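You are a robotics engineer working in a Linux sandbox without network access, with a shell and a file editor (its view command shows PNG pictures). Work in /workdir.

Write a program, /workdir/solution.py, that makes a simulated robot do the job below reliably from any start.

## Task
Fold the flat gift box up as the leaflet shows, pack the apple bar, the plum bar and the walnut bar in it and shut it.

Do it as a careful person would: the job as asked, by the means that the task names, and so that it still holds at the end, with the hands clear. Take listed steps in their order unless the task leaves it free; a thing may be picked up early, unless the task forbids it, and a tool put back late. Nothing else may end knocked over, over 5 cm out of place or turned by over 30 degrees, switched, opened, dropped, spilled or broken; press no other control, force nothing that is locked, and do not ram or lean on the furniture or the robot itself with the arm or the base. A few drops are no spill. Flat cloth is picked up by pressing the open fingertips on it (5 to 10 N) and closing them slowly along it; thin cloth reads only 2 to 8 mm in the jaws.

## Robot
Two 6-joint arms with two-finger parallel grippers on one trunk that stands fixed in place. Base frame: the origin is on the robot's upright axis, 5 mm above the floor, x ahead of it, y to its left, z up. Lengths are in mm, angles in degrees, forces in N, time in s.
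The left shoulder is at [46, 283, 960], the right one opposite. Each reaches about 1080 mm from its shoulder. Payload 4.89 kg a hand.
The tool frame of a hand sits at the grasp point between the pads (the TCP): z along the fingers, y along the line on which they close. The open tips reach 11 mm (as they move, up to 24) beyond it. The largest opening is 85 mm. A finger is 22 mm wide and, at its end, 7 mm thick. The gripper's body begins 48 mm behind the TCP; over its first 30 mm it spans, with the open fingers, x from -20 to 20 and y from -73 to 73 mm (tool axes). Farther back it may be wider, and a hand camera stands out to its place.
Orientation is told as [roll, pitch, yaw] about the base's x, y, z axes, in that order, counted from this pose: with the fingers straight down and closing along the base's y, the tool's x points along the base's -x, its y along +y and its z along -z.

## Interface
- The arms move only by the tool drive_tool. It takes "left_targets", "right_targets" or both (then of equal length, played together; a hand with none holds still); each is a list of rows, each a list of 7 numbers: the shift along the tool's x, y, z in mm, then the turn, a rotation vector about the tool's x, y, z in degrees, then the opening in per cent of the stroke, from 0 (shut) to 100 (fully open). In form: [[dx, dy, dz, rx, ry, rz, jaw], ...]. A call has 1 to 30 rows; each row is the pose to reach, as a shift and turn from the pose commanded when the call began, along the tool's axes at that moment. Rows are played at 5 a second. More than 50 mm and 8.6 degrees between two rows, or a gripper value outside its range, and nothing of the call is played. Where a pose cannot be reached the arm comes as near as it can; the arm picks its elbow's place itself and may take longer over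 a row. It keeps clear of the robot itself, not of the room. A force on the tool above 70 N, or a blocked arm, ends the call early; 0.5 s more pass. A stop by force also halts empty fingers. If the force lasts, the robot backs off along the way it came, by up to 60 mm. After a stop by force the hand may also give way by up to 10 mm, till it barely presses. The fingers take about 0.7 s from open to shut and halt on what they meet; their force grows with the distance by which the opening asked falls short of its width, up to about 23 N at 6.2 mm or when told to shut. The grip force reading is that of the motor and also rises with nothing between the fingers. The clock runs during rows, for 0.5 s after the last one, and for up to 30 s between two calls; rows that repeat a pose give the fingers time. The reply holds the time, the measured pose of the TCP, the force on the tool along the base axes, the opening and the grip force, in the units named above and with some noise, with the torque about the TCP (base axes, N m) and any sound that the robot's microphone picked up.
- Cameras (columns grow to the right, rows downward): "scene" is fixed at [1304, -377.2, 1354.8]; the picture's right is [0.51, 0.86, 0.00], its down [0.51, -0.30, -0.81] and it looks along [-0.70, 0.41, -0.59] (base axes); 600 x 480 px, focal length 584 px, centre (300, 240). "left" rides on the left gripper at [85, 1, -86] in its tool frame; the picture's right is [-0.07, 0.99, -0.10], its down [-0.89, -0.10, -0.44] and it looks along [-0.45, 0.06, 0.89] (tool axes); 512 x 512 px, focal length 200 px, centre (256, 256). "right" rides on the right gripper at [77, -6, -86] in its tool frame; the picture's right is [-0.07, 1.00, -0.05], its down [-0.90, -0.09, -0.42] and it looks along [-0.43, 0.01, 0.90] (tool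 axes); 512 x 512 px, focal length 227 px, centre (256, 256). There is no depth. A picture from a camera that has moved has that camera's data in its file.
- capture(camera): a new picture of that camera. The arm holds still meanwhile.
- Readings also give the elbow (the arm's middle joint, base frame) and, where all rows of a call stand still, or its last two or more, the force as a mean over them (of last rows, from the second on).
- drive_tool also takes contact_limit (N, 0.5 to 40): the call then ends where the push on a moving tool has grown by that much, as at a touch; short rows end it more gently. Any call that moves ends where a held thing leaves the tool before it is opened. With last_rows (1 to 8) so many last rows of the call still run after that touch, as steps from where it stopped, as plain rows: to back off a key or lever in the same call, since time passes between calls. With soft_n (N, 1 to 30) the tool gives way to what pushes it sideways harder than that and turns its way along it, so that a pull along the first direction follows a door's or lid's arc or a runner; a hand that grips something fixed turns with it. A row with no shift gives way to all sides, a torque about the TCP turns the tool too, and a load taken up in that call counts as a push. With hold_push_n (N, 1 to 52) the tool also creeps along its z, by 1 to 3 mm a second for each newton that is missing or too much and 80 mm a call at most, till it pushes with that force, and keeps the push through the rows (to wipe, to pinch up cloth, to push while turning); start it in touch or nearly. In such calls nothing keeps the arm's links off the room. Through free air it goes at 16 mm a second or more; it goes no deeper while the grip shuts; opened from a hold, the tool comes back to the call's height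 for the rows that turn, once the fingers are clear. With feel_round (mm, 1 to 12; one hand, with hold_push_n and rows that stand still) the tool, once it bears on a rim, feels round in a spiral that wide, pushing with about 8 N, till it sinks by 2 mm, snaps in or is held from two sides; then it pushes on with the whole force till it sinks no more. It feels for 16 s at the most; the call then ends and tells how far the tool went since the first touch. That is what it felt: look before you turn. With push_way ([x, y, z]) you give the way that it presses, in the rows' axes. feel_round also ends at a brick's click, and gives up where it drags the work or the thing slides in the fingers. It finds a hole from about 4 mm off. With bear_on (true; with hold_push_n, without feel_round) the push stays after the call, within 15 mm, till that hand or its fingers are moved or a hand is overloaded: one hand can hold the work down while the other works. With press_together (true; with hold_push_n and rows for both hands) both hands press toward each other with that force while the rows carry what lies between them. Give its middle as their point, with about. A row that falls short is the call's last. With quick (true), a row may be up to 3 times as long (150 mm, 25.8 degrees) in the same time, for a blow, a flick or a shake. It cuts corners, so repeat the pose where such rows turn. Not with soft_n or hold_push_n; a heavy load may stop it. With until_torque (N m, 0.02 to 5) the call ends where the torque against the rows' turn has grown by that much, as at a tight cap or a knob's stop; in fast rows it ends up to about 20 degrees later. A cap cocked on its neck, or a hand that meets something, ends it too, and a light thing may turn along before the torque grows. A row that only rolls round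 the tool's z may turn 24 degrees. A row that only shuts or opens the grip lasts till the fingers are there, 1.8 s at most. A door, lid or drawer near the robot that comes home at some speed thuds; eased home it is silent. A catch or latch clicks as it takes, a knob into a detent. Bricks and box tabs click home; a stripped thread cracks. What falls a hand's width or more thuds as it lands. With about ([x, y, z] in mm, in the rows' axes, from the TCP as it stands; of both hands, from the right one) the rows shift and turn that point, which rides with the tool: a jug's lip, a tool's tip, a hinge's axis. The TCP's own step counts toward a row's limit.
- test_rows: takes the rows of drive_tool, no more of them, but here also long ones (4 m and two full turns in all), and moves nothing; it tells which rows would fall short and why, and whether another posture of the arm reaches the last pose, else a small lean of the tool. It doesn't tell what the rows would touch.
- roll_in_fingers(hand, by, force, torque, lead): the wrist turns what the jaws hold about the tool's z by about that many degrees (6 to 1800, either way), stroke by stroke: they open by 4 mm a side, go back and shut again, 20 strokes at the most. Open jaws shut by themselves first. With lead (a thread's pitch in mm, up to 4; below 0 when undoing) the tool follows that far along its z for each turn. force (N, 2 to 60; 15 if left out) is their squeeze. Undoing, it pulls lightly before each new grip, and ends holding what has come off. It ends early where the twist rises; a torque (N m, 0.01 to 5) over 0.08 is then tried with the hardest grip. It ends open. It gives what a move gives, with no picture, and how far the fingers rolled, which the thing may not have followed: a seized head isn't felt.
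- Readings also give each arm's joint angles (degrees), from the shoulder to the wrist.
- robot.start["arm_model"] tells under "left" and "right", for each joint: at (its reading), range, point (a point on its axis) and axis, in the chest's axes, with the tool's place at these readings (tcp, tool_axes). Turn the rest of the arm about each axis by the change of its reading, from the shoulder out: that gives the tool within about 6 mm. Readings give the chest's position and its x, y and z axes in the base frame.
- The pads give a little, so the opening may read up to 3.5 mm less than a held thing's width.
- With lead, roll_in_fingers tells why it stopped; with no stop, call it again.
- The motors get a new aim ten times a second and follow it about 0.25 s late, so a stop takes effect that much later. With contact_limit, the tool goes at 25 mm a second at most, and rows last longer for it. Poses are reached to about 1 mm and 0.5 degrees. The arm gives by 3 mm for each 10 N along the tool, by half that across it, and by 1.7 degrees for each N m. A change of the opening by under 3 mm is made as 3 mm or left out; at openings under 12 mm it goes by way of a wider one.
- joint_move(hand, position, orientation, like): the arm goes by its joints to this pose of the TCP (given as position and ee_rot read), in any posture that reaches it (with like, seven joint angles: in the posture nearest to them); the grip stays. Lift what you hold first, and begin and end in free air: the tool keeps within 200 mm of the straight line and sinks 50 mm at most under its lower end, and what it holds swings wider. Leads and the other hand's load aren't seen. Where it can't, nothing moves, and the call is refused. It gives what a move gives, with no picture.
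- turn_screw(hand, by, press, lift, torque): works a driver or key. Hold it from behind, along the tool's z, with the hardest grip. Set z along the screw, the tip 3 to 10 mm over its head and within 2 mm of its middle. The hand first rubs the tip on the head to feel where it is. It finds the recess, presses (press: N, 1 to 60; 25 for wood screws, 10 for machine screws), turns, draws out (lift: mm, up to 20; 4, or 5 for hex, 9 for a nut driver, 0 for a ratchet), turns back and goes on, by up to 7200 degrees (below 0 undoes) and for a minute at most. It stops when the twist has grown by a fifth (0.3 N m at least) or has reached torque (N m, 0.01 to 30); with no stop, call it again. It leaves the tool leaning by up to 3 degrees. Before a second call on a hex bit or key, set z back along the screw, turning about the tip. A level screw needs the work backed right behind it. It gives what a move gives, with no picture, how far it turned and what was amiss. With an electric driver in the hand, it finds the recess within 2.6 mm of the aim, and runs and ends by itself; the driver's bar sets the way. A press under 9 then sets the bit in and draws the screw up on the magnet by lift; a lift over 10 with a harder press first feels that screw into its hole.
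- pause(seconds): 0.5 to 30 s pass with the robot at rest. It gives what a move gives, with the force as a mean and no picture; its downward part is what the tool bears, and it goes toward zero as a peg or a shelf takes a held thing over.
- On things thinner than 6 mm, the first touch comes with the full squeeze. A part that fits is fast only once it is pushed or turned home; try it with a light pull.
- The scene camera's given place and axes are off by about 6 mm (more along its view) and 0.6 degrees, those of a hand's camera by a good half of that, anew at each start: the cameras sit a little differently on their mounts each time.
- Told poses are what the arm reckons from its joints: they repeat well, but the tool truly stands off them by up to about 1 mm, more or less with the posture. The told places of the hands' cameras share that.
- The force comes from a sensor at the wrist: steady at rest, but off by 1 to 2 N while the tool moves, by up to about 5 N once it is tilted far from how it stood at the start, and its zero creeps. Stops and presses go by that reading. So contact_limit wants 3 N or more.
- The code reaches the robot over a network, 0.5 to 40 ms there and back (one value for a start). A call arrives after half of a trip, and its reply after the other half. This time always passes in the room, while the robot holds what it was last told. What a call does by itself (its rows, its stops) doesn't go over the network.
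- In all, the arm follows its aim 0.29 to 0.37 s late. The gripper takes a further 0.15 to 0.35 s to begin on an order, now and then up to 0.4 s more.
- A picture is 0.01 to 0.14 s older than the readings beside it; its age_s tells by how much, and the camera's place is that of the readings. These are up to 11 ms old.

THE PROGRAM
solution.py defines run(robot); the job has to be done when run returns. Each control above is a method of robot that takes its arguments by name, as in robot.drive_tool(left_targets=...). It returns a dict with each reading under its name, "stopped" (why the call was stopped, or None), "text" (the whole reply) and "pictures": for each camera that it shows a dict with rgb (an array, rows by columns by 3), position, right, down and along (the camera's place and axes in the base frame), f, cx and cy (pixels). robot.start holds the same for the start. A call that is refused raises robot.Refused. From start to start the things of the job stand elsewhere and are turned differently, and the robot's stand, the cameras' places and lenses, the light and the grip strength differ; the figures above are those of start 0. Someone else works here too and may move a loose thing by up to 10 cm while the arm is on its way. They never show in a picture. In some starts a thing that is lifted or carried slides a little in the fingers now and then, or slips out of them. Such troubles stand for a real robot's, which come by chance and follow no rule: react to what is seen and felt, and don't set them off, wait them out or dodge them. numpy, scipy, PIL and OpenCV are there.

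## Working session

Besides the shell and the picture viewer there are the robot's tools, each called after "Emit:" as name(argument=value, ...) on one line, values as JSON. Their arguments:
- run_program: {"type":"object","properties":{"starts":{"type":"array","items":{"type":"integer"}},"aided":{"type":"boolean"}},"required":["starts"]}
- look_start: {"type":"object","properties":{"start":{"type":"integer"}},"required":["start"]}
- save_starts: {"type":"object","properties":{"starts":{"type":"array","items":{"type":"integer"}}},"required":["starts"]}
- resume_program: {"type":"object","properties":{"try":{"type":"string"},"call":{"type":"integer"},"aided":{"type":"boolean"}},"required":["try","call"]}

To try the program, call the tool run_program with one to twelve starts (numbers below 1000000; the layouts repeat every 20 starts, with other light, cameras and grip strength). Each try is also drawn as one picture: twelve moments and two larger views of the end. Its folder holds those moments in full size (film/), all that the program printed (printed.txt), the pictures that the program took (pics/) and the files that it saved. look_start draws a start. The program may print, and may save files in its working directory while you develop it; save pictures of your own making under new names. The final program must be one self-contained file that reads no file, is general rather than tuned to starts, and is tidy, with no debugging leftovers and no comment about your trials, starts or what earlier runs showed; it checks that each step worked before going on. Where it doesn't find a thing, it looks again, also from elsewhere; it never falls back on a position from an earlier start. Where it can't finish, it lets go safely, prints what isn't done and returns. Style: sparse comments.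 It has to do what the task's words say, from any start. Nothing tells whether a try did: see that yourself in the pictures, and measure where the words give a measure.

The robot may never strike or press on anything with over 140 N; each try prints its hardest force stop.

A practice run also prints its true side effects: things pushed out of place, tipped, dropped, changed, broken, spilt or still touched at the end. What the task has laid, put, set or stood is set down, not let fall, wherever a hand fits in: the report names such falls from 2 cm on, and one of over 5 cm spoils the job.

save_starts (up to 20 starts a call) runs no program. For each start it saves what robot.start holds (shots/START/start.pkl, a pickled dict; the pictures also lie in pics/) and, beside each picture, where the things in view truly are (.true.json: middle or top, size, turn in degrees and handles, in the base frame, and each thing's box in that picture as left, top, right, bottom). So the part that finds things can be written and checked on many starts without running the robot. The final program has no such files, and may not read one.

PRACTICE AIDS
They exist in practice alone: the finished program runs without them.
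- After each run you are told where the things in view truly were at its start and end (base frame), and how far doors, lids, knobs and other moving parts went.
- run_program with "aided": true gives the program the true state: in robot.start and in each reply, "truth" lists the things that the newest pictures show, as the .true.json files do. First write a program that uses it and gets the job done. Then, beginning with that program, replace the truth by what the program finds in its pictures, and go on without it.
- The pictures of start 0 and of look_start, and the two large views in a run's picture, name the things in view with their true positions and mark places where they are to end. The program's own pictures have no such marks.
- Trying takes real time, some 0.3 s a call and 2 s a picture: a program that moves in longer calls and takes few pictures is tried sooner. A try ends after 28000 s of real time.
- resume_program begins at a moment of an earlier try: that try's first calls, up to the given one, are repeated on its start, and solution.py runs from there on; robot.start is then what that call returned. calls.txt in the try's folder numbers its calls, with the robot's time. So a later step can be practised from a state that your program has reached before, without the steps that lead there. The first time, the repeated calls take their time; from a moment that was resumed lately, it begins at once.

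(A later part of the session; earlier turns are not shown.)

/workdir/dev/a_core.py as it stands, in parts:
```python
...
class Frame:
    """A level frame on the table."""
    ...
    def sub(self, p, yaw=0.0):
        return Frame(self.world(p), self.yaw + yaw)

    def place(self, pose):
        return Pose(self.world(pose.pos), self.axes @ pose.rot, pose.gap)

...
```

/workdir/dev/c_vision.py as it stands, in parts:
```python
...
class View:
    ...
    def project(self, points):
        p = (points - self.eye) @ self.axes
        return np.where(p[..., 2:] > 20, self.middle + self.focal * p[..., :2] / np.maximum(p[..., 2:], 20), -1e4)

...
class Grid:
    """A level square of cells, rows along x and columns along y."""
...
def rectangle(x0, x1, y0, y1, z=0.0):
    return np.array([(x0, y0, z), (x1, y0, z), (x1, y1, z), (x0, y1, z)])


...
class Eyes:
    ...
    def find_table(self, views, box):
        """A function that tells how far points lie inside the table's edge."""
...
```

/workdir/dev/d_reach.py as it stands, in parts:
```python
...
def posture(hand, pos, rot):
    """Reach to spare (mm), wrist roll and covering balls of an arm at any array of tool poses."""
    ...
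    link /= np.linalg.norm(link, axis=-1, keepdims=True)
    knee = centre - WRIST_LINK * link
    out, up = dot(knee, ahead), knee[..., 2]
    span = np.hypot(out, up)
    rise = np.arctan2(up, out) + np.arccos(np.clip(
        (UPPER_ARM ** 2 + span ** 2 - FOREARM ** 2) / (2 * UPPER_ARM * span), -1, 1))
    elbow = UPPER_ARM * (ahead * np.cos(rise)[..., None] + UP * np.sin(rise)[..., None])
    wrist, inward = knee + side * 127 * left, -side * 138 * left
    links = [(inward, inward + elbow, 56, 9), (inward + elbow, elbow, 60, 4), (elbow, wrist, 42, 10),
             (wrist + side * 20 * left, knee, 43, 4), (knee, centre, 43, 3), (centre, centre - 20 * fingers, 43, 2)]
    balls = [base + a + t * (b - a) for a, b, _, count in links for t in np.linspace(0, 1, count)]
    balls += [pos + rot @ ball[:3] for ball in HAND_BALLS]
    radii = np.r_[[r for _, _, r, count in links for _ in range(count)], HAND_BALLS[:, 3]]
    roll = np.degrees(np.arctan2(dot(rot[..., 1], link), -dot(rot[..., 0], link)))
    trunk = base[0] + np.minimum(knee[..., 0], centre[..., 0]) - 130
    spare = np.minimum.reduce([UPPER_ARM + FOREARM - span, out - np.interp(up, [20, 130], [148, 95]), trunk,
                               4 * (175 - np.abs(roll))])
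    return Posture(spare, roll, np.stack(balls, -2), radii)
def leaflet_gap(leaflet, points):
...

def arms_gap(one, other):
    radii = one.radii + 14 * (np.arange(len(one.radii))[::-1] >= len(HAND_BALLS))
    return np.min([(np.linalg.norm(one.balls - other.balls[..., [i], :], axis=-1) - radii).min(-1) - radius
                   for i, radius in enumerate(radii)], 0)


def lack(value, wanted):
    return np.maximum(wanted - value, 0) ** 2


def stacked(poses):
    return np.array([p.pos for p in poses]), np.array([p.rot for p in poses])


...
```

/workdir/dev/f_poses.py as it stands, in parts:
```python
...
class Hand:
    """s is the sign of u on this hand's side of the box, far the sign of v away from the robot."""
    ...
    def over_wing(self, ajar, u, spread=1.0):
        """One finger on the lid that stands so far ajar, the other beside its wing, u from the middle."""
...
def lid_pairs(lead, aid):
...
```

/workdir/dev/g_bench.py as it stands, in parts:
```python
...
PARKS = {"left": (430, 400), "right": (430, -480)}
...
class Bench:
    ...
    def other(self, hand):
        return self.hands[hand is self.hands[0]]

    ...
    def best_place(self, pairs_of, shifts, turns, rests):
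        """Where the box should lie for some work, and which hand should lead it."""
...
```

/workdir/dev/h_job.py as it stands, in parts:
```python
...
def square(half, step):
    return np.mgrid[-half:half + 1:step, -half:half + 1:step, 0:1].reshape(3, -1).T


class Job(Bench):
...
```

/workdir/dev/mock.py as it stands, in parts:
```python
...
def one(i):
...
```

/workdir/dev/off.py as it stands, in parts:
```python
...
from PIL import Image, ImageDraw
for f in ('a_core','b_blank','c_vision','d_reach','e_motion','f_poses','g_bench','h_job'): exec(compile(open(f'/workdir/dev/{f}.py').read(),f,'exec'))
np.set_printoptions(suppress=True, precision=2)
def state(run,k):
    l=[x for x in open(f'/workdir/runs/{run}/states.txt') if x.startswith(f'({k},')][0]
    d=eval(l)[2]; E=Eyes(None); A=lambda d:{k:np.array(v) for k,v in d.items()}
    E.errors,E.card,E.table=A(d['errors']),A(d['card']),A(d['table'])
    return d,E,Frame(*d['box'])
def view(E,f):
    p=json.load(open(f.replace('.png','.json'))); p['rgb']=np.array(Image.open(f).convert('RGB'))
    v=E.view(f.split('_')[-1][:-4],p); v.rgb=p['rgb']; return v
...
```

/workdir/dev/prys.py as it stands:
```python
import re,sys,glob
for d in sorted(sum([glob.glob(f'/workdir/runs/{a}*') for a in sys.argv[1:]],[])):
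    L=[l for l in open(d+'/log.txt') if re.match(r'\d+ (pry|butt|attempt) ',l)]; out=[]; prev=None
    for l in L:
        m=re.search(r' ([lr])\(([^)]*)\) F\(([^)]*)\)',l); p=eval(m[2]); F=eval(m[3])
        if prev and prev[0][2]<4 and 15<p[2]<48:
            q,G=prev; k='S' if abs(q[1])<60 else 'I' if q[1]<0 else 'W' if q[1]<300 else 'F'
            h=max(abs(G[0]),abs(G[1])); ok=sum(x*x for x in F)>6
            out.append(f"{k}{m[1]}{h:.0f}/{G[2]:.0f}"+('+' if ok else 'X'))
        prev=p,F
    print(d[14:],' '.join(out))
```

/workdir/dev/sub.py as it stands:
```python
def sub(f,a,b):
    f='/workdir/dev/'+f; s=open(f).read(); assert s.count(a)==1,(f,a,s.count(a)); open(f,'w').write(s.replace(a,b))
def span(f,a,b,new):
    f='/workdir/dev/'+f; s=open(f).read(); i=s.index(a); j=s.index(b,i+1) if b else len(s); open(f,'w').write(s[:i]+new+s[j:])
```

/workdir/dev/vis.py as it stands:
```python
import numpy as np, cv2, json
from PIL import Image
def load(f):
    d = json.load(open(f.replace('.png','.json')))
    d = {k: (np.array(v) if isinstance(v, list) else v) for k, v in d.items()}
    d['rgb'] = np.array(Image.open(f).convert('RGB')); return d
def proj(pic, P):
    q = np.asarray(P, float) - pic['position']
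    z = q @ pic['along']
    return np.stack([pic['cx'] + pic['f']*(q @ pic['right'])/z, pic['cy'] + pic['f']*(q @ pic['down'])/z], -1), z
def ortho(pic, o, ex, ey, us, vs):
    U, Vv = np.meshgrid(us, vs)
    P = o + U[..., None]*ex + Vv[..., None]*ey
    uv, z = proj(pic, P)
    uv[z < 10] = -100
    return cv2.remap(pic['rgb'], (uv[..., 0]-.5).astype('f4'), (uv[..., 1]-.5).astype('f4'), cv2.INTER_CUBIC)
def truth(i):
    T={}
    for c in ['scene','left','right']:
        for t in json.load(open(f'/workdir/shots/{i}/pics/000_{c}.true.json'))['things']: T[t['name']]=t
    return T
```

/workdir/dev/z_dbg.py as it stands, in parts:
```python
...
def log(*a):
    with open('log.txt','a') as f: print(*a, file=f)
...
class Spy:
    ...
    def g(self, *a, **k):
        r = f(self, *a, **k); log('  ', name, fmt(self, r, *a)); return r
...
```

```bash
cd /workdir; dev/sm | cut -c1-200; python3 dev/prys.py 039; grep -B8 -h LEAF runs/039_start28/log.txt | grep -v 'cap [a-z]* |$' | cut -c1-170; grep -l LEAF runs/03[489]*/log.txt; grep -h -B5 -A3 "passed its limit" runs/039_start31/log.txt | cut -c1-230
```

```text
14:07:45
039_start22 STEP 9 319 DONE END LS=90 LBE=94 LFE=89 RS=90 RBE=90 RFE=89 IW=97 WT=82 FW=90 BW=90 LW=88 RW=88 FLAP=90 LID=90  short:0
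039_start23 STEP 9 309 DONE END LS=89 LBE=92 LFE=90 RS=90 RFE=90 RBE=94 IW=98 WT=81 FW=90 LW=87 RW=88 FLAP=91 LID=89 BW=91  short:0
039_start26 STEP 9 304 DONE END LS=92 LBE=93 LFE=90 RS=91 RBE=90 RFE=90 IW=94 WT=85 FW=90 BW=90 LW=88 RW=88 FLAP=90 LID=90  short:0
039_start27 STEP 9 349 DONE END LS=91 LBE=94 LFE=90 RS=92 RBE=93 RFE=90 IW=96 WT=83 FW=89 LW=89 RW=88 FLAP=90 LID=90 BW=91  short:0
039_start28 STEP 9 316 DONE END LS=90 LFE=90 LBE=93 RS=91 RBE=93 RFE=90 IW=91 WT=88 FW=89 LW=88 RW=89 FLAP=91 LID=90 BW=91  short:0
039_start29 STEP 9 303 DONE END LS=90 LBE=92 LFE=90 RS=90 RFE=90 RBE=94 IW=94 WT=85 FW=89 LW=88 RW=88 FLAP=91 LID=89 BW=91  short:0
039_start31 STEP 9 387 DONE END LS=90 LFE=90 LBE=93 RS=89 RFE=90 RBE=93 IW=99 WT=80 FW=90 LW=88 RW=88 FLAP=91 LID=89 BW=91  short:0
039_start32 STEP 9 322 DONE END LS=90 LBE=92 LFE=90 RS=91 RBE=93 RFE=90 IW=95 WT=84 FW=89 LW=89 RW=89 FLAP=91 LID=89 BW=91  short:0
039_start33 STEP 9 296 DONE END RS=90 RFE=90 RBE=94 LS=90 LFE=90 LBE=92 IW=89 WT=90 FW=89 LW=88 RW=88 FLAP=91 LID=89 BW=91  short:0
039_start34 STEP 9 339 DONE END LS=90 LBE=92 LFE=90 RS=90 RFE=90 RBE=90 IW=94 WT=85 FW=90 LW=88 RW=89 FLAP=90 LID=90 BW=90  short:0
039_start22 Sr23/0+ Sl23/4+ Ir19/-0+ Wr26/6+ Wl25/5+ Fl20/-1+
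039_start23 Sl22/-0+ Sr22/8+ Il20/6+ Wl23/0+ Wr23/6+ Fr24/1+
039_start26 Sr22/4+ Sl24/1+ Ir22/0+ Wr25/8+ Wl28/5+ Fl20/8+
039_start27 Sl21/2+ Sr21/6+ Il16/4+ Wl20/1X Wl24/1+ Wr21/3X Wr23/2+ Fr24/0+
039_start28 Sl20/2+ Sr22/2+ Il18/5+ Wl21/0+ Wr21/4+ Fr22/0+
039_start29 Sl22/2+ Sr24/0+ Il19/4+ Wl22/1+ Wr22/0+ Fr23/1+
039_start31 Sl21/5+ Sr23/1+ Il18/8+ Wl22/4+ Wr23/2X Wr25/2+
039_start32 Sl23/1+ Sr23/3+ Il17/4+ Wl20/2+ Wr21/2+ Fr22/1+
039_start33 Sr19/3+ Sl22/1+ Ir15/3+ Wl22/6+ Wr23/-0+ Fr22/-0+
039_start34 Sl22/4+ Sr23/1+ Il17/6+ Wl21/3X Wl24/2+ Wr22/1+ Fr22/-0+
311 raise_back 511s r(34.7,272.5,101.5) F(-1.1,-4.3,-0.7) g3 | B(-0,-0,2,-0d) p(-3,-7,13,-179d) w(-2,41,13,-0d) FLAP=89 LID=2 BW=22
312 raise_back 512s r(34.9,273.4,103.0) F(1.0,-1.4,0.7) g30 | FLAP=77 LID=-1 BW=15
313 raise_back 513s r(34.7,248.5,158.7) F(0.9,-0.6,0.1) g30 |
314 raise_back 518s r(24.9,319.5,12.3) F(-0.3,0.0,0.2) |
315 raise_back 522s r(24.9,100.0,191.7) F(0.4,0.7,0.0) | LID=11 BW=81
316 raise_back 524s r(86.8,19.1,155.7) F(0.3,1.2,1.0) g50 | LID=30
STEP 9 316 shutting the lid
317 tuck_wings 524s l(-46.0,-82.8,67.3) F(-1.1,1.7,-1.9) |
318 tuck_wings 527s l(-135.0,-82.5,84.5) F(0.0,-0.5,-0.5) | B(-0,-2,2,-1d) LEAF(-275,-12,133,112d)
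--
324 tuck_wings 538s l(-54.2,-12.5,123.5) F(-4.1,-1.5,2.1) g51 r(53.4,-12.2,122.8) F(3.7,0.4,0.7) g51 | RW=98 LID=50
325 tuck_wings 540s l(-52.3,-29.9,82.6) F(-4.3,-0.8,-2.1) g51 r(52.1,-30.0,81.3) F(5.3,0.4,3.5) g52 | B(-1,-1,2,1d) a(3,-40,13,-179d) LW=101 LID=70 the left forearm leant
326 tuck_wings 541s l(-70.1,-30.5,82.9) F(-0.7,-0.6,0.3) g50 r(71.2,-30.5,80.3) F(0.4,0.9,0.2) g50 | B(2,-2,2,1d) a(6,-41,13,-178d) p(1,-10,13,-178d) w(1,41,13,1d) RW=89 
327 tuck_wings 542s l(-71.3,-29.5,83.3) F(-0.3,-0.5,-0.1) g50 r(71.9,-30.4,80.3) F(0.0,0.4,0.6) g50 | the left forearm leant on something, up to 21 N
328 tuck_flap 543s l(-72.3,-31.5,125.2) F(-0.9,-0.6,-0.2) g50 | the left forearm leant on something, up to 21 N
329 tuck_flap 547s l(-20.1,-73.2,137.8) F(-0.8,0.3,-0.5) g53 |
332 track cap scene | LEAF(-280,-17,133,114d)
runs/034_start14/log.txt
runs/039_start28/log.txt
73 feel_level 92s r(144.9,-0.1,11.9) F(-0.2,-0.6,0.0) |
74 feel_level 94s r(114.8,-0.1,5.1) F(0.2,-0.3,0.2) |
75 feel_level 95s r(114.7,0.3,2.8) F(0.4,-1.6,9.7) |
76 feel_level 96s r(145.2,-0.4,12.1) F(-0.3,-0.2,0.2) |
77 pry 98s r(144.2,0.1,0.1) F(37.0,-4.7,1.1) |
78 pry 100s r(139.2,0.8,1.5) F(-0.6,-0.7,0.6) | B(-4,3,2,0d) stops so far: 1, the hardest at 70 N stopped in row 5 (left hand): the force on the tool passed its limit at 70 N (the readings are from after the stop); the commanded p
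79 pry 101s r(152.2,-1.1,49.1) F(-0.3,-0.8,0.0) | stops so far: 1, the hardest at 70 N
80 track cap left |
81 track cap right |
```

```bash
cd /workdir; sed -n '/^STEP 9/,$p' runs/039_start28/log.txt | grep -v 'cap [a-z]* |$' | head -16| cut -c1-290; grep -h best_place runs/039_start28/log.txt; grep -l "leant" runs/03*/log.txt; cd dev; OMP_NUM_THREADS=1 python3 mock.py 8 28; sed -n '/^STEP 1/,/^STEP 2/p' ../runs/039_start31/log.txt | grep -v 'cap [a-z]* |$' | sed 's/stops so far.*//' | sed -n '/^70 /,$p' | head -50 | cut -c1-120
```

```text
STEP 9 316 shutting the lid
317 tuck_wings 524s l(-46.0,-82.8,67.3) F(-1.1,1.7,-1.9) |
318 tuck_wings 527s l(-135.0,-82.5,84.5) F(0.0,-0.5,-0.5) | B(-0,-2,2,-1d) LEAF(-275,-12,133,112d)
319 tuck_wings 532s l(-142.1,37.7,167.9) F(-0.8,-0.8,-0.2) g50 | p(-2,-9,13,180d) w(-0,40,13,-1d) LID=29 BW=91
   agreement 0.86
   track 5.7 err(-0'8,0'3,0'5,0'4)
322 tuck_wings 534s l(-86.7,18.3,156.3) F(-0.5,0.5,0.1) g50 | B(-1,-1,2,1d) w(-4,41,13,1d) LID=30
323 tuck_wings 536s l(-55.7,18.6,156.7) F(-6.0,-0.4,1.8) g51 r(55.1,18.9,155.3) F(5.3,-0.1,0.8) g51 | B(-2,-3,2,1d) a(2,-42,13,-179d) p(-3,-10,13,-178d) RW=95 LW=102
324 tuck_wings 538s l(-54.2,-12.5,123.5) F(-4.1,-1.5,2.1) g51 r(53.4,-12.2,122.8) F(3.7,0.4,0.7) g51 | RW=98 LID=50
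325 tuck_wings 540s l(-52.3,-29.9,82.6) F(-4.3,-0.8,-2.1) g51 r(52.1,-30.0,81.3) F(5.3,0.4,3.5) g52 | B(-1,-1,2,1d) a(3,-40,13,-179d) LW=101 LID=70 the left forearm leant on something, up to 23 N
326 tuck_wings 541s l(-70.1,-30.5,82.9) F(-0.7,-0.6,0.3) g50 r(71.2,-30.5,80.3) F(0.4,0.9,0.2) g50 | B(2,-2,2,1d) a(6,-41,13,-178d) p(1,-10,13,-178d) w(1,41,13,1d) RW=89 LW=88 the left forearm leant on something, up to 23 N stopped in row 2 (right hand): the held thing left the tool; the c
327 tuck_wings 542s l(-71.3,-29.5,83.3) F(-0.3,-0.5,-0.1) g50 r(71.9,-30.4,80.3) F(0.0,0.4,0.6) g50 | the left forearm leant on something, up to 21 N
328 tuck_flap 543s l(-72.3,-31.5,125.2) F(-0.9,-0.6,-0.2) g50 | the left forearm leant on something, up to 21 N
329 tuck_flap 547s l(-20.1,-73.2,137.8) F(-0.8,0.3,-0.5) g53 |
332 track cap scene | LEAF(-280,-17,133,114d)
   agreement 0.89
   best_place (180.0,20.0,0.0) 0 left
   best_place (0.0,0.0,0.0) 0 left
   best_place (-100.0,125.0,0.0) -30 right
runs/031_start8/log.txt
runs/039_start28/log.txt
8 (180 20 0 l) (0 0 0 l) r0/0 r0/0 r0/0 (-75 25 0 r) Lerr5,-1,0[420.0, 193.0, 265.0] fold_up:lR=7
28 (180 20 0 l) (0 0 0 l) r0/0 r0/0 r0/0 (-75 25 0 r) Lerr-6,-3,0[420.0, 193.0, 265.0] fold_up:lR=7
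70 pry 88s r(145.0,-0.8,40.2) F(0.2,-0.5,0.1) |
71 feel_level 90s r(144.6,-1.0,2.1) F(0.2,-0.2,0.4) |
72 feel_level 91s r(144.5,-0.9,-2.4) F(-0.5,-0.6,0.9) |
73 feel_level 92s r(144.9,-0.1,11.9) F(-0.2,-0.6,0.0) |
74 feel_level 94s r(114.8,-0.1,5.1) F(0.2,-0.3,0.2) |
75 feel_level 95s r(114.7,0.3,2.8) F(0.4,-1.6,9.7) |
76 feel_level 96s r(145.2,-0.4,12.1) F(-0.3,-0.2,0.2) |
77 pry 98s r(144.2,0.1,0.1) F(37.0,-4.7,1.1) |
78 pry 100s r(139.2,0.8,1.5) F(-0.6,-0.7,0.6) | B(-4,3,2,0d) 
79 pry 101s r(152.2,-1.1,49.1) F(-0.3,-0.8,0.0) | 
   agreement 0.55
   track 3.4 err(-0'5,1'9,0'7,0'2)
83 let_go 103s l(-12.5,-0.5,91.9) F(0.2,-0.4,-0.1) g53 | B(-0,2,2,0d) 
84 hold 104s r(135.0,0.0,96.1) F(0.1,-0.3,0.6) | 
85 hold 106s l(-14.8,0.5,78.5) F(-0.3,-0.9,0.2) g45 | 
   agreement 0.49
   agreement 0.62
   agreement 0.62
   track 0.3 err(-0'3,1'8,0'7,0'1)
91 hold 108s l(-14.4,0.1,9.5) F(-0.4,-0.8,1.0) g45 | 
92 hold 110s l(-14.8,0.8,7.3) F(-3.2,-5.0,21.3) g47 | 
93 hold 111s l(-14.7,1.1,7.1) F(-3.5,-5.7,33.8) g48 | 
   agreement 0.37
   agreement 0.57
   agreement 0.57
   track 0.1 err(-0'1,1'9,0'7,0'3)
99 pry 114s r(144.1,-1.1,41.4) F(-0.2,-0.3,0.9) | 
100 feel_level 115s r(144.2,-1.0,3.1) F(-0.5,-0.7,0.3) | 
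101 feel_level 116s r(144.1,-1.2,0.1) F(-0.2,-0.6,5.0) | 
102 pry 119s r(136.6,-0.1,1.5) F(23.0,-0.2,0.8) | B(-4,2,2,0d) 
103 pry 123s r(119.2,-0.0,38.1) F(15.9,-1.2,12.6) | RS=51 
104 pry 124s r(152.2,-0.7,49.1) F(-0.0,-0.5,0.4) | RS=23 
   agreement 0.58
   track 5.0 err(0'6,1'9,0'7,0'3)
108 fold_up 130s r(60.8,-1.0,20.2) F(12.7,-4.7,19.2) | B(1,2,2,0d) RS=146 RFE=-24 RBE=-24 
109 fold_up 136s l(-12.2,1.6,6.7) F(-9.1,-4.7,33.2) g49 r(58.2,-0.5,15.9) F(5.6,-0.5,8.4) | RS=154 RFE=-58 RBE=-58 
110 fold_up 138s r(144.4,-1.3,76.8) F(-0.3,-0.3,0.3) | RS=90 RFE=-30 RBE=-30 
   shows ('side', 1) 0/159
112 let_go 140s l(-11.0,-0.2,73.5) F(-0.3,-0.7,-1.0) g53 | 
STEP 2 112 folding the ears
```

View /workdir/runs/039_start28/film.png

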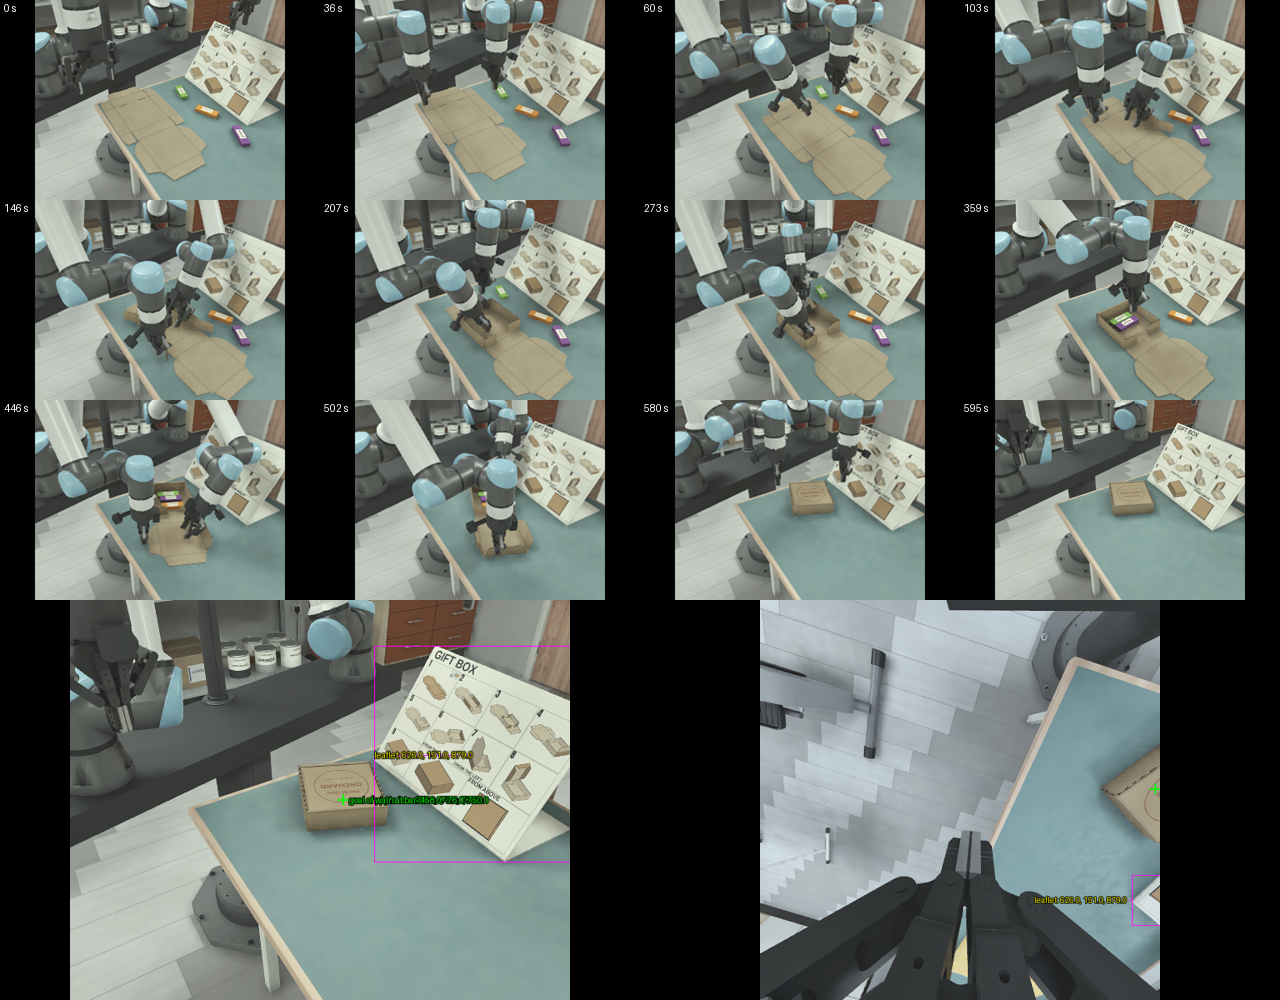

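```bash
cd /workdir; grep -h leant runs/031_start8/log.txt | cut -c1-200 | head -3; ls runs/039_start28/pics/*scene.png | tail -8; ls runs/039_start28/film; cat > /tmp/t.py <<'E'
import sys; sys.path.insert(0,'/workdir/dev')
from off import *
d,E,box=state('039_start28',9); L=Frame(*d['leaflet']); T=Frame((599,165,box.origin[2]),-16).sub((0,-96,0))
print(box.origin,box.yaw,L.origin,L.yaw,T.origin)
l,r=Hand('left',box),Hand('right',box)
for i,(a,b) in enumerate(lid_pairs(r,l)+[(r.over_wing(18,72),l.over_wing(18,72))]):
    A,B=posture('right',*box.place(a)[:2]),posture('left',*box.place(b)[:2]); g=leaflet_gap(T,B.balls)-B.radii
    D=np.linalg.norm(A.balls[:,None]-B.balls,axis=-1)-A.radii[:,None]-B.radii
    print(i,'leaf %.0f ball %d'%(g.min(),g.argmin()),B.balls[g.argmin()].round(),'arms %.0f'%arms_gap(A,B),D.min().round(),np.unravel_index(D.argmin(),D.shape),'spare %.0f roll %.0f'%(B.spare,B.roll))
E
python3 /tmp/t.py | sed 's/np.int64//g'; grep -n "cap" runs/039_start28/log.txt | tail -22 | cut -c1-60 | tr '\n' ' '
```

```text
314 tuck_wings 496s l(-134.6,-83.9,85.2) F(0.4,0.3,-0.6) | w(-2,40,13,-1d) the left forearm leant on something, up to 7 N
321 tuck_wings 508s l(-52.5,-31.2,81.7) F(-2.5,1.6,0.3) g51 r(52.1,-30.7,81.6) F(4.3,1.2,0.0) g51 | B(1,-1,2,1d) LID=70 the left forearm leant on something, up to 8 N
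322 tuck_wings 509s l(-70.4,-31.4,81.3) F(1.7,0.9,0.1) g50 r(71.1,-30.5,80.7) F(-0.7,1.0,-1.5) g50 | a(2,-41,13,180d) LW=88 RW=88 the left forearm leant on something, up to 11 N
runs/039_start28/pics/266_scene.png
runs/039_start28/pics/291_scene.png
runs/039_start28/pics/315_scene.png
runs/039_start28/pics/328_scene.png
runs/039_start28/pics/331_scene.png
runs/039_start28/pics/370_scene.png
runs/039_start28/pics/387_scene.png
runs/039_start28/pics/394_scene.png
00_0s.png
01_36s.png
02_60s.png
03_103s.png
04_146s.png
05_207s.png
06_273s.png
07_359s.png
08_446s.png
09_502s.png
10_580s.png
11_595s.png
[463.08 -76.42 746.35] -127.91741051236579 [565.96  71.75 746.07] 344.0 [572.54  72.72 746.35]
0 leaf 65 ball 23 [ 712.   64. 1013.] arms 92 92.0 ((38), (38)) spare 73 roll 98
1 leaf 109 ball 12 [ 373.  220. 1166.] arms 54 54.0 ((38), (38)) spare 68 roll 95
2 leaf 51 ball 23 [685.  78. 997.] arms 92 92.0 ((38), (38)) spare 104 roll 99
3 leaf 51 ball 23 [685.  78. 997.] arms 38 38.0 ((41), (35)) spare 104 roll 99
4 leaf 44 ball 41 [443. 126. 914.] arms 325 326.0 ((41), (35)) spare 139 roll 102
5 leaf 28 ball 41 [443. 126. 882.] arms 126 140.0 ((28), (38)) spare 139 roll 102
6 leaf 28 ball 41 [443. 126. 882.] arms 283 283.0 ((41), (35)) spare 139 roll 102
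7 leaf 28 ball 41 [443. 126. 882.] arms 175 175.0 ((41), (35)) spare 139 roll 102
8 leaf 12 ball 41 [468. 158. 914.] arms 150 150.0 ((41), (38)) spare 147 roll 107
9 leaf 14 ball 22 [ 381.  284. 1057.] arms 136 136.0 ((41), (38)) spare 204 roll 107
10 leaf 31 ball 41 [528. 143. 956.] arms 134 134.0 ((41), (38)) spare 259 roll 103
11 leaf 61 ball 23 [ 522.  206. 1108.] arms 146 146.0 ((38), (38)) spare 287 roll 102
12 leaf 95 ball 35 [593.  70. 989.] arms 134 134.0 ((35), (36)) spare 247 roll -10
13 leaf 18 ball 22 [ 488.  252. 1072.] arms 86 86.0 ((35), (36)) spare 314 roll 9
14 leaf 56 ball 23 [ 411.  211. 1087.] arms 51 51.0 ((35), (35)) spare 202 roll 95
15 leaf 57 ball 23 [ 435.  193. 1077.] arms 16 16.0 ((41), (35)) spare 226 roll 95
16 leaf 16 ball 23 [349. 258. 983.] arms 61 61.0 ((41), (35)) spare 142 roll 96
17 leaf 16 ball 23 [ 489.  257. 1070.] arms 46 46.0 ((35), (36)) spare 303 roll 7
369:278 track cap right | 370:279 track cap scene | 376:283 fold_up cap right | 384:290 track cap left | 385:291 track cap right | 386:292 track cap scene | 388:293 track cap left | 389:294 track cap right | 390:295 track cap scene | 397:299 fold_up cap right | 403:303 track cap left | 404:304 track cap right | 423:320 track cap left | 424:321 track cap right | 435:330 track cap left | 436:331 track cap right | 437:332 track cap scene | LEAF(-280,-17,133,114d) 453:346 track cap left | 454:347 track cap right | 455:348 track cap scene | 466:355 run cap scene | 467:356 run cap right | 
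```

```bash
cd /workdir; cat > /tmp/t.py <<'E'
import sys; sys.path.insert(0,'/workdir/dev')
from off import *
M=Image.new('RGB',(1800,720))
for k,run in enumerate(('039_start27','039_start29')):
    d,E,box=state(run,3); n=int([l for l in open(f'/workdir/runs/{run}/log.txt') if l.startswith('STEP 3')][0].split()[2])
    caps=[l for l in open(f'/workdir/runs/{run}/log.txt') if ' cap scene' in l and int(l.split()[0])<=n]
    f=sorted(glob.glob(f'/workdir/runs/{run}/pics/*scene.png'))[len(caps)]; v=view(E,f)
    im=Image.fromarray(v.rgb).resize((900,720)); dr=ImageDraw.Draw(im)
    for h,a in d['aim'].items():
        P=posture(h,np.array(a[0]),np.array(a[1]))
        for b,r in list(zip(P.balls,P.radii))[19:32]:
            x,y=v.project(b)*1.5; q=1.5*r*v.focal/((b-v.eye)@v.axes[:,2]); dr.ellipse((x-q,y-q,x+q,y+q),outline=(255,0,0))
    M.paste(im,(900*k,0))
os.remove('/tmp/m.png'); M.save('/tmp/m.png')
E
python3 /tmp/t.py
```

```text
(no output)
```

View /tmp/m.png

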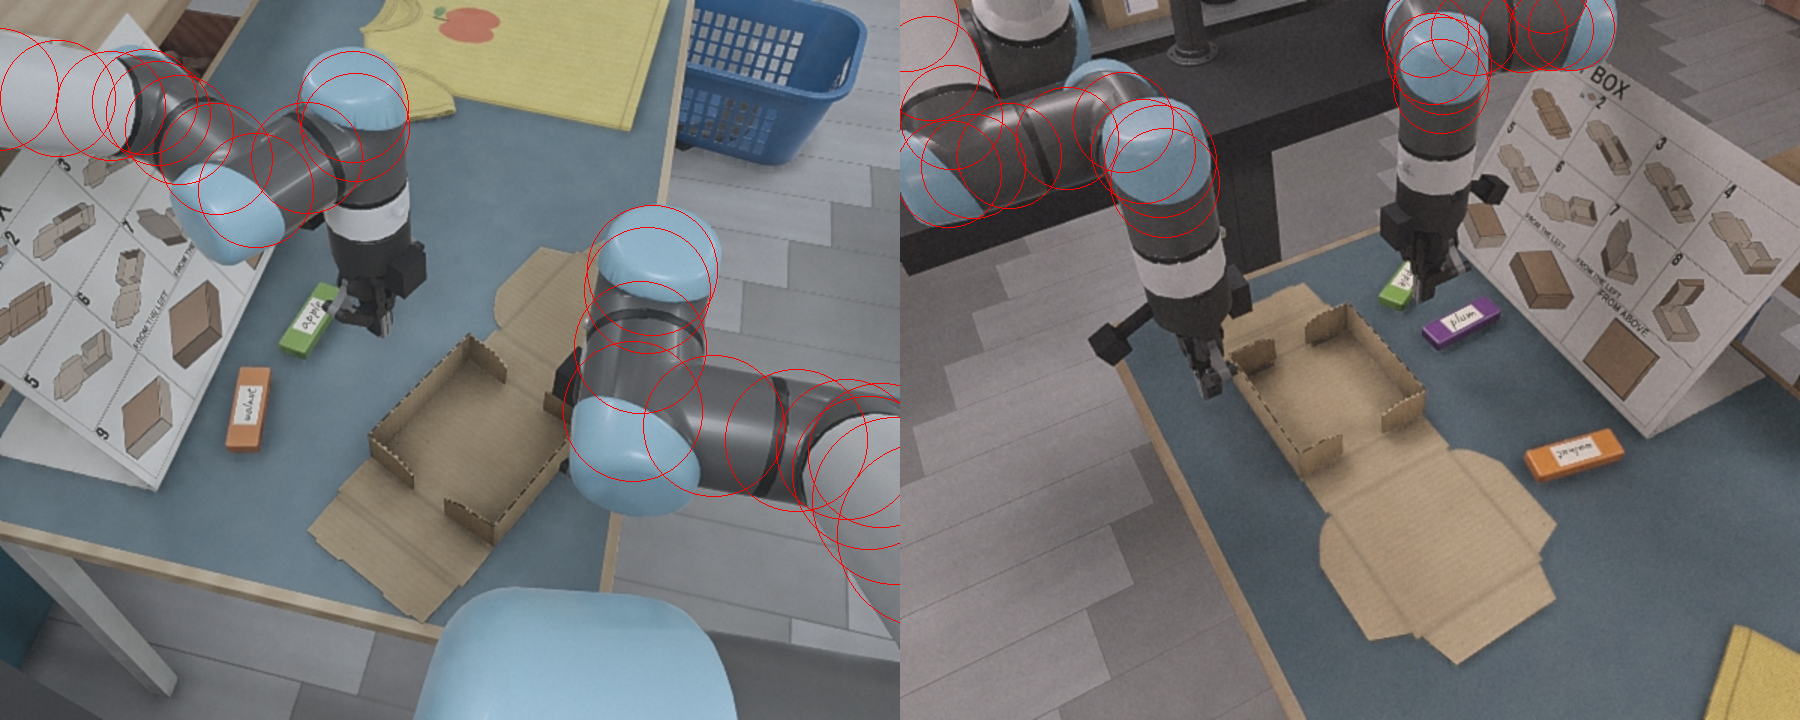

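```bash
cd /workdir/dev; python3 - <<'E'
from sub import *
sub('d_reach.py','''    links = [(inward, inward + elbow, 56, 9), (inward + elbow, elbow, 60, 4), (elbow, wrist, 42, 10),
             (wrist + side * 20 * left, knee, 43, 4), (knee, centre, 43, 3), (centre, centre - 20 * fingers, 43, 2)]''','''    links = [(inward, inward + elbow, 70, 9), (inward + elbow, elbow, 74, 4), (elbow, wrist, 64, 10),
             (wrist + side * 20 * left, wrist, 64, 1), (wrist, knee, 57, 4), (knee, centre, 57, 3),
             (centre, centre - 20 * fingers, 57, 2)]''')
span('d_reach.py','def arms_gap','def lack','''def arms_gap(one, other):
    return np.min([(np.linalg.norm(one.balls - other.balls[..., [i], :], axis=-1) - one.radii).min(-1) - radius
                   for i, radius in enumerate(other.radii)], 0)


''')
E
rm -rf __pycache__; cat > /tmp/t.py <<'E'
import sys; sys.path.insert(0,'/workdir/dev')
from off import *
for run in sys.argv[1:]:
    d,E,box=state(run,7); b=Job.__new__(Job); b.eyes=E; b.box=box; b.folds=d['folds']; b.bars={}; b.leaflet=Frame(*d['leaflet']); b.hands=[Hand(n,box) for n in PARKS]
    d1,_,box1=state(run,1); b.table=E.find_table([view(E,f) for f in glob.glob(f'/workdir/runs/{run}/pics/000_*.png')],box1)
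    p,lead=b.best_place(lid_pairs, square(250, 25), range(-45, 46, 15), rectangle(-85, 85, -100, 240)); aid=b.other(lead)
    out=f'{run} {box.origin[:2].round()} {box.yaw:.0f} -> {p.origin[:2].round()} {p.yaw:.0f} {lead.name}'
    P=[]
    for h,ps in zip((lead,aid),zip(*lid_pairs(lead,aid))):
        A=posture(h.name,*stacked([p.place(x) for x in ps])); g=leaflet_gap(b.leaflet,A.balls)-A.radii; P.append(A)
        out+=f' | {h.name[0]} spare {A.spare.min():.0f}@{A.spare.argmin()} leaf '+' '.join(f'{g[i].min():.0f}@{i}b{g[i].argmin()}' for i in range(len(g)) if g[i].min()<25)
    print(out,'arms',arms_gap(*P).min().round())
E
python3 /tmp/t.py 039_start{28,31,32,22,33,29,26} 038_start5;  OMP_NUM_THREADS=1 python3 mock.py | sed 's/Lerr[^]]*]//'
```

```text
039_start28 [ 560. -201.] -98 -> [460. -51.] -128 right | r spare 95@13 leaf  | l spare 87@1 leaf 23@0b23 11@2b23 11@3b23 21@4b42 5@5b42 5@6b42 5@7b42 -11@8b42 -0@9b42 8@10b42 1@13b22 22@14b23 20@15b23 4@16b23 arms 16.0
039_start31 [ 553. -311.] -101 -> [ 428. -261.] -101 right | r spare 45@13 leaf  | l spare 43@1 leaf  arms 8.0
039_start32 [ 568. -250.] -110 -> [ 493. -225.] -95 right | r spare 121@4 leaf  | l spare 41@1 leaf 25@2b17 25@3b17 21@13b23 arms 7.0
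039_start22 [ 620. -248.] 85 -> [ 570. -248.] 70 left | l spare 18@5 leaf 25@0b23 25@1b23 | r spare 14@0 leaf  arms 25.0
039_start33 [ 531. -176.] -133 -> [ 506. -176.] -103 right | r spare 119@4 leaf  | l spare 33@1 leaf  arms 16.0
039_start29 [ 661. -173.] -90 -> [ 536. -173.] -90 right | r spare 58@4 leaf  | l spare 56@1 leaf 22@13b23 arms 8.0
039_start26 [ 664. -118.] 68 -> [ 664. -118.] 68 left | l spare 41@5 leaf  | r spare 125@4 leaf  arms 40.0
038_start5 [ 622. -263.] -86 -> [ 447. -238.] -101 right | r spare 67@13 leaf  | l spare 43@1 leaf  arms 12.0
0 (0 0 0 l) r0/0 l0/0 r0/0 (-75 -25 15 l)  
1 (0 0 0 l) r0/0 l-12/0 r0/0 (-175 0 0 l)  
2 (-40 -20 0 r) (0 0 0 r) r0/0 r0/0 r0/0 (0 0 -15 l)  raise_back:lR=7
3 (0 0 0 l) l0/0 r0/0 l0/0 (-25 25 0 r)  
4 (-40 0 0 l) (0 0 0 l) r0/0 r-24/-12 r0/0 (-150 50 -15 r)  
5 (160 -20 0 r) (0 0 0 r) r0/0 r0/0 r0/0 (-200 50 -30 r)  bend_ears:lL=11
6 (-20 20 0 r) (0 0 0 r) r12/0 r0/0 r0/0 (0 0 0 l)  
7 (0 0 0 r) r0/0 l0/0 r0/0 (-25 0 30 l)  
8 (200 0 0 l) (0 0 0 l) r0/0 r0/0 r0/0 (-100 50 0 r)  bend_ears:lL=7 fold_up:lL=17 hold:lL=11 let_go:lL=16 tuck_wings:lL=-3 tuck_flap:lL=12
9 (0 0 0 l) r0/0 r0/0 r12/12 (-125 0 0 r)  
10 (0 0 0 r) r-12/0 r0/0 r0/0 (-150 -25 -15 l)  
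11 (0 0 0 l) r0/0 r0/0 r-12/0 (-125 75 0 r)  survey:lL=18
12 (-60 0 0 l) (0 0 0 l) r0/0 r0/0 r0/0 (-50 25 15 r)  tuck_wings:lL=15
13 (0 0 0 r) r0/0 r0/0 r0/0 (-100 50 30 r)  
14 (0 0 0 l) r0/0 r0/0 r0/0 (-100 50 0 r)  
15 (160 -40 0 l) (0 0 0 l) r0/0 r0/0 r0/0 (-25 0 0 l)  
16 (0 0 0 l) r0/0 r0/0 r12/0 (-150 -25 0 r)  
17 (0 0 0 l) r0/0 r12/0 r0/0 (-75 0 0 r)  
18 (0 0 0 l) r0/0 r0/0 r0/0 (-50 0 0 r)  survey:lL=4
19 (0 0 0 r) r0/0 r0/0 l-24/12 (-125 -50 15 l)  
```

```bash
cd /workdir/dev; cat > /tmp/t2.py <<'E'
import sys; sys.path.insert(0,'/workdir/dev')
from off import *
out=[]
for run in sys.argv[1:]:
    d,E,box=state(run,7); d1,_,box1=state(run,1)
    v0=[view(E,f) for f in glob.glob(f'/workdir/runs/{run}/pics/000_*.png')]
    v1=[view(E,sorted(glob.glob(f'/workdir/runs/{run}/pics/*scene.png'))[-1])]
    g=Grid((650,-100,box.origin[2]),500,2); rgb=cv2.remap(v1[0].rgb,np.float32(v1[0].project(g.points)),None,cv2.INTER_LINEAR)
    for vs,c in ((v0,(255,0,0)),(v1,(255,255,0))):
        t=E.find_table(vs,box1)(g.points); rgb[np.abs(t)<4]=c
    out.append(rgb)
os.remove('/tmp/m.png'); Image.fromarray(np.hstack(out)).save('/tmp/m.png')
E
python3 /tmp/t2.py 039_start28 038_start5 039_start31
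```

```text
(no output)
```

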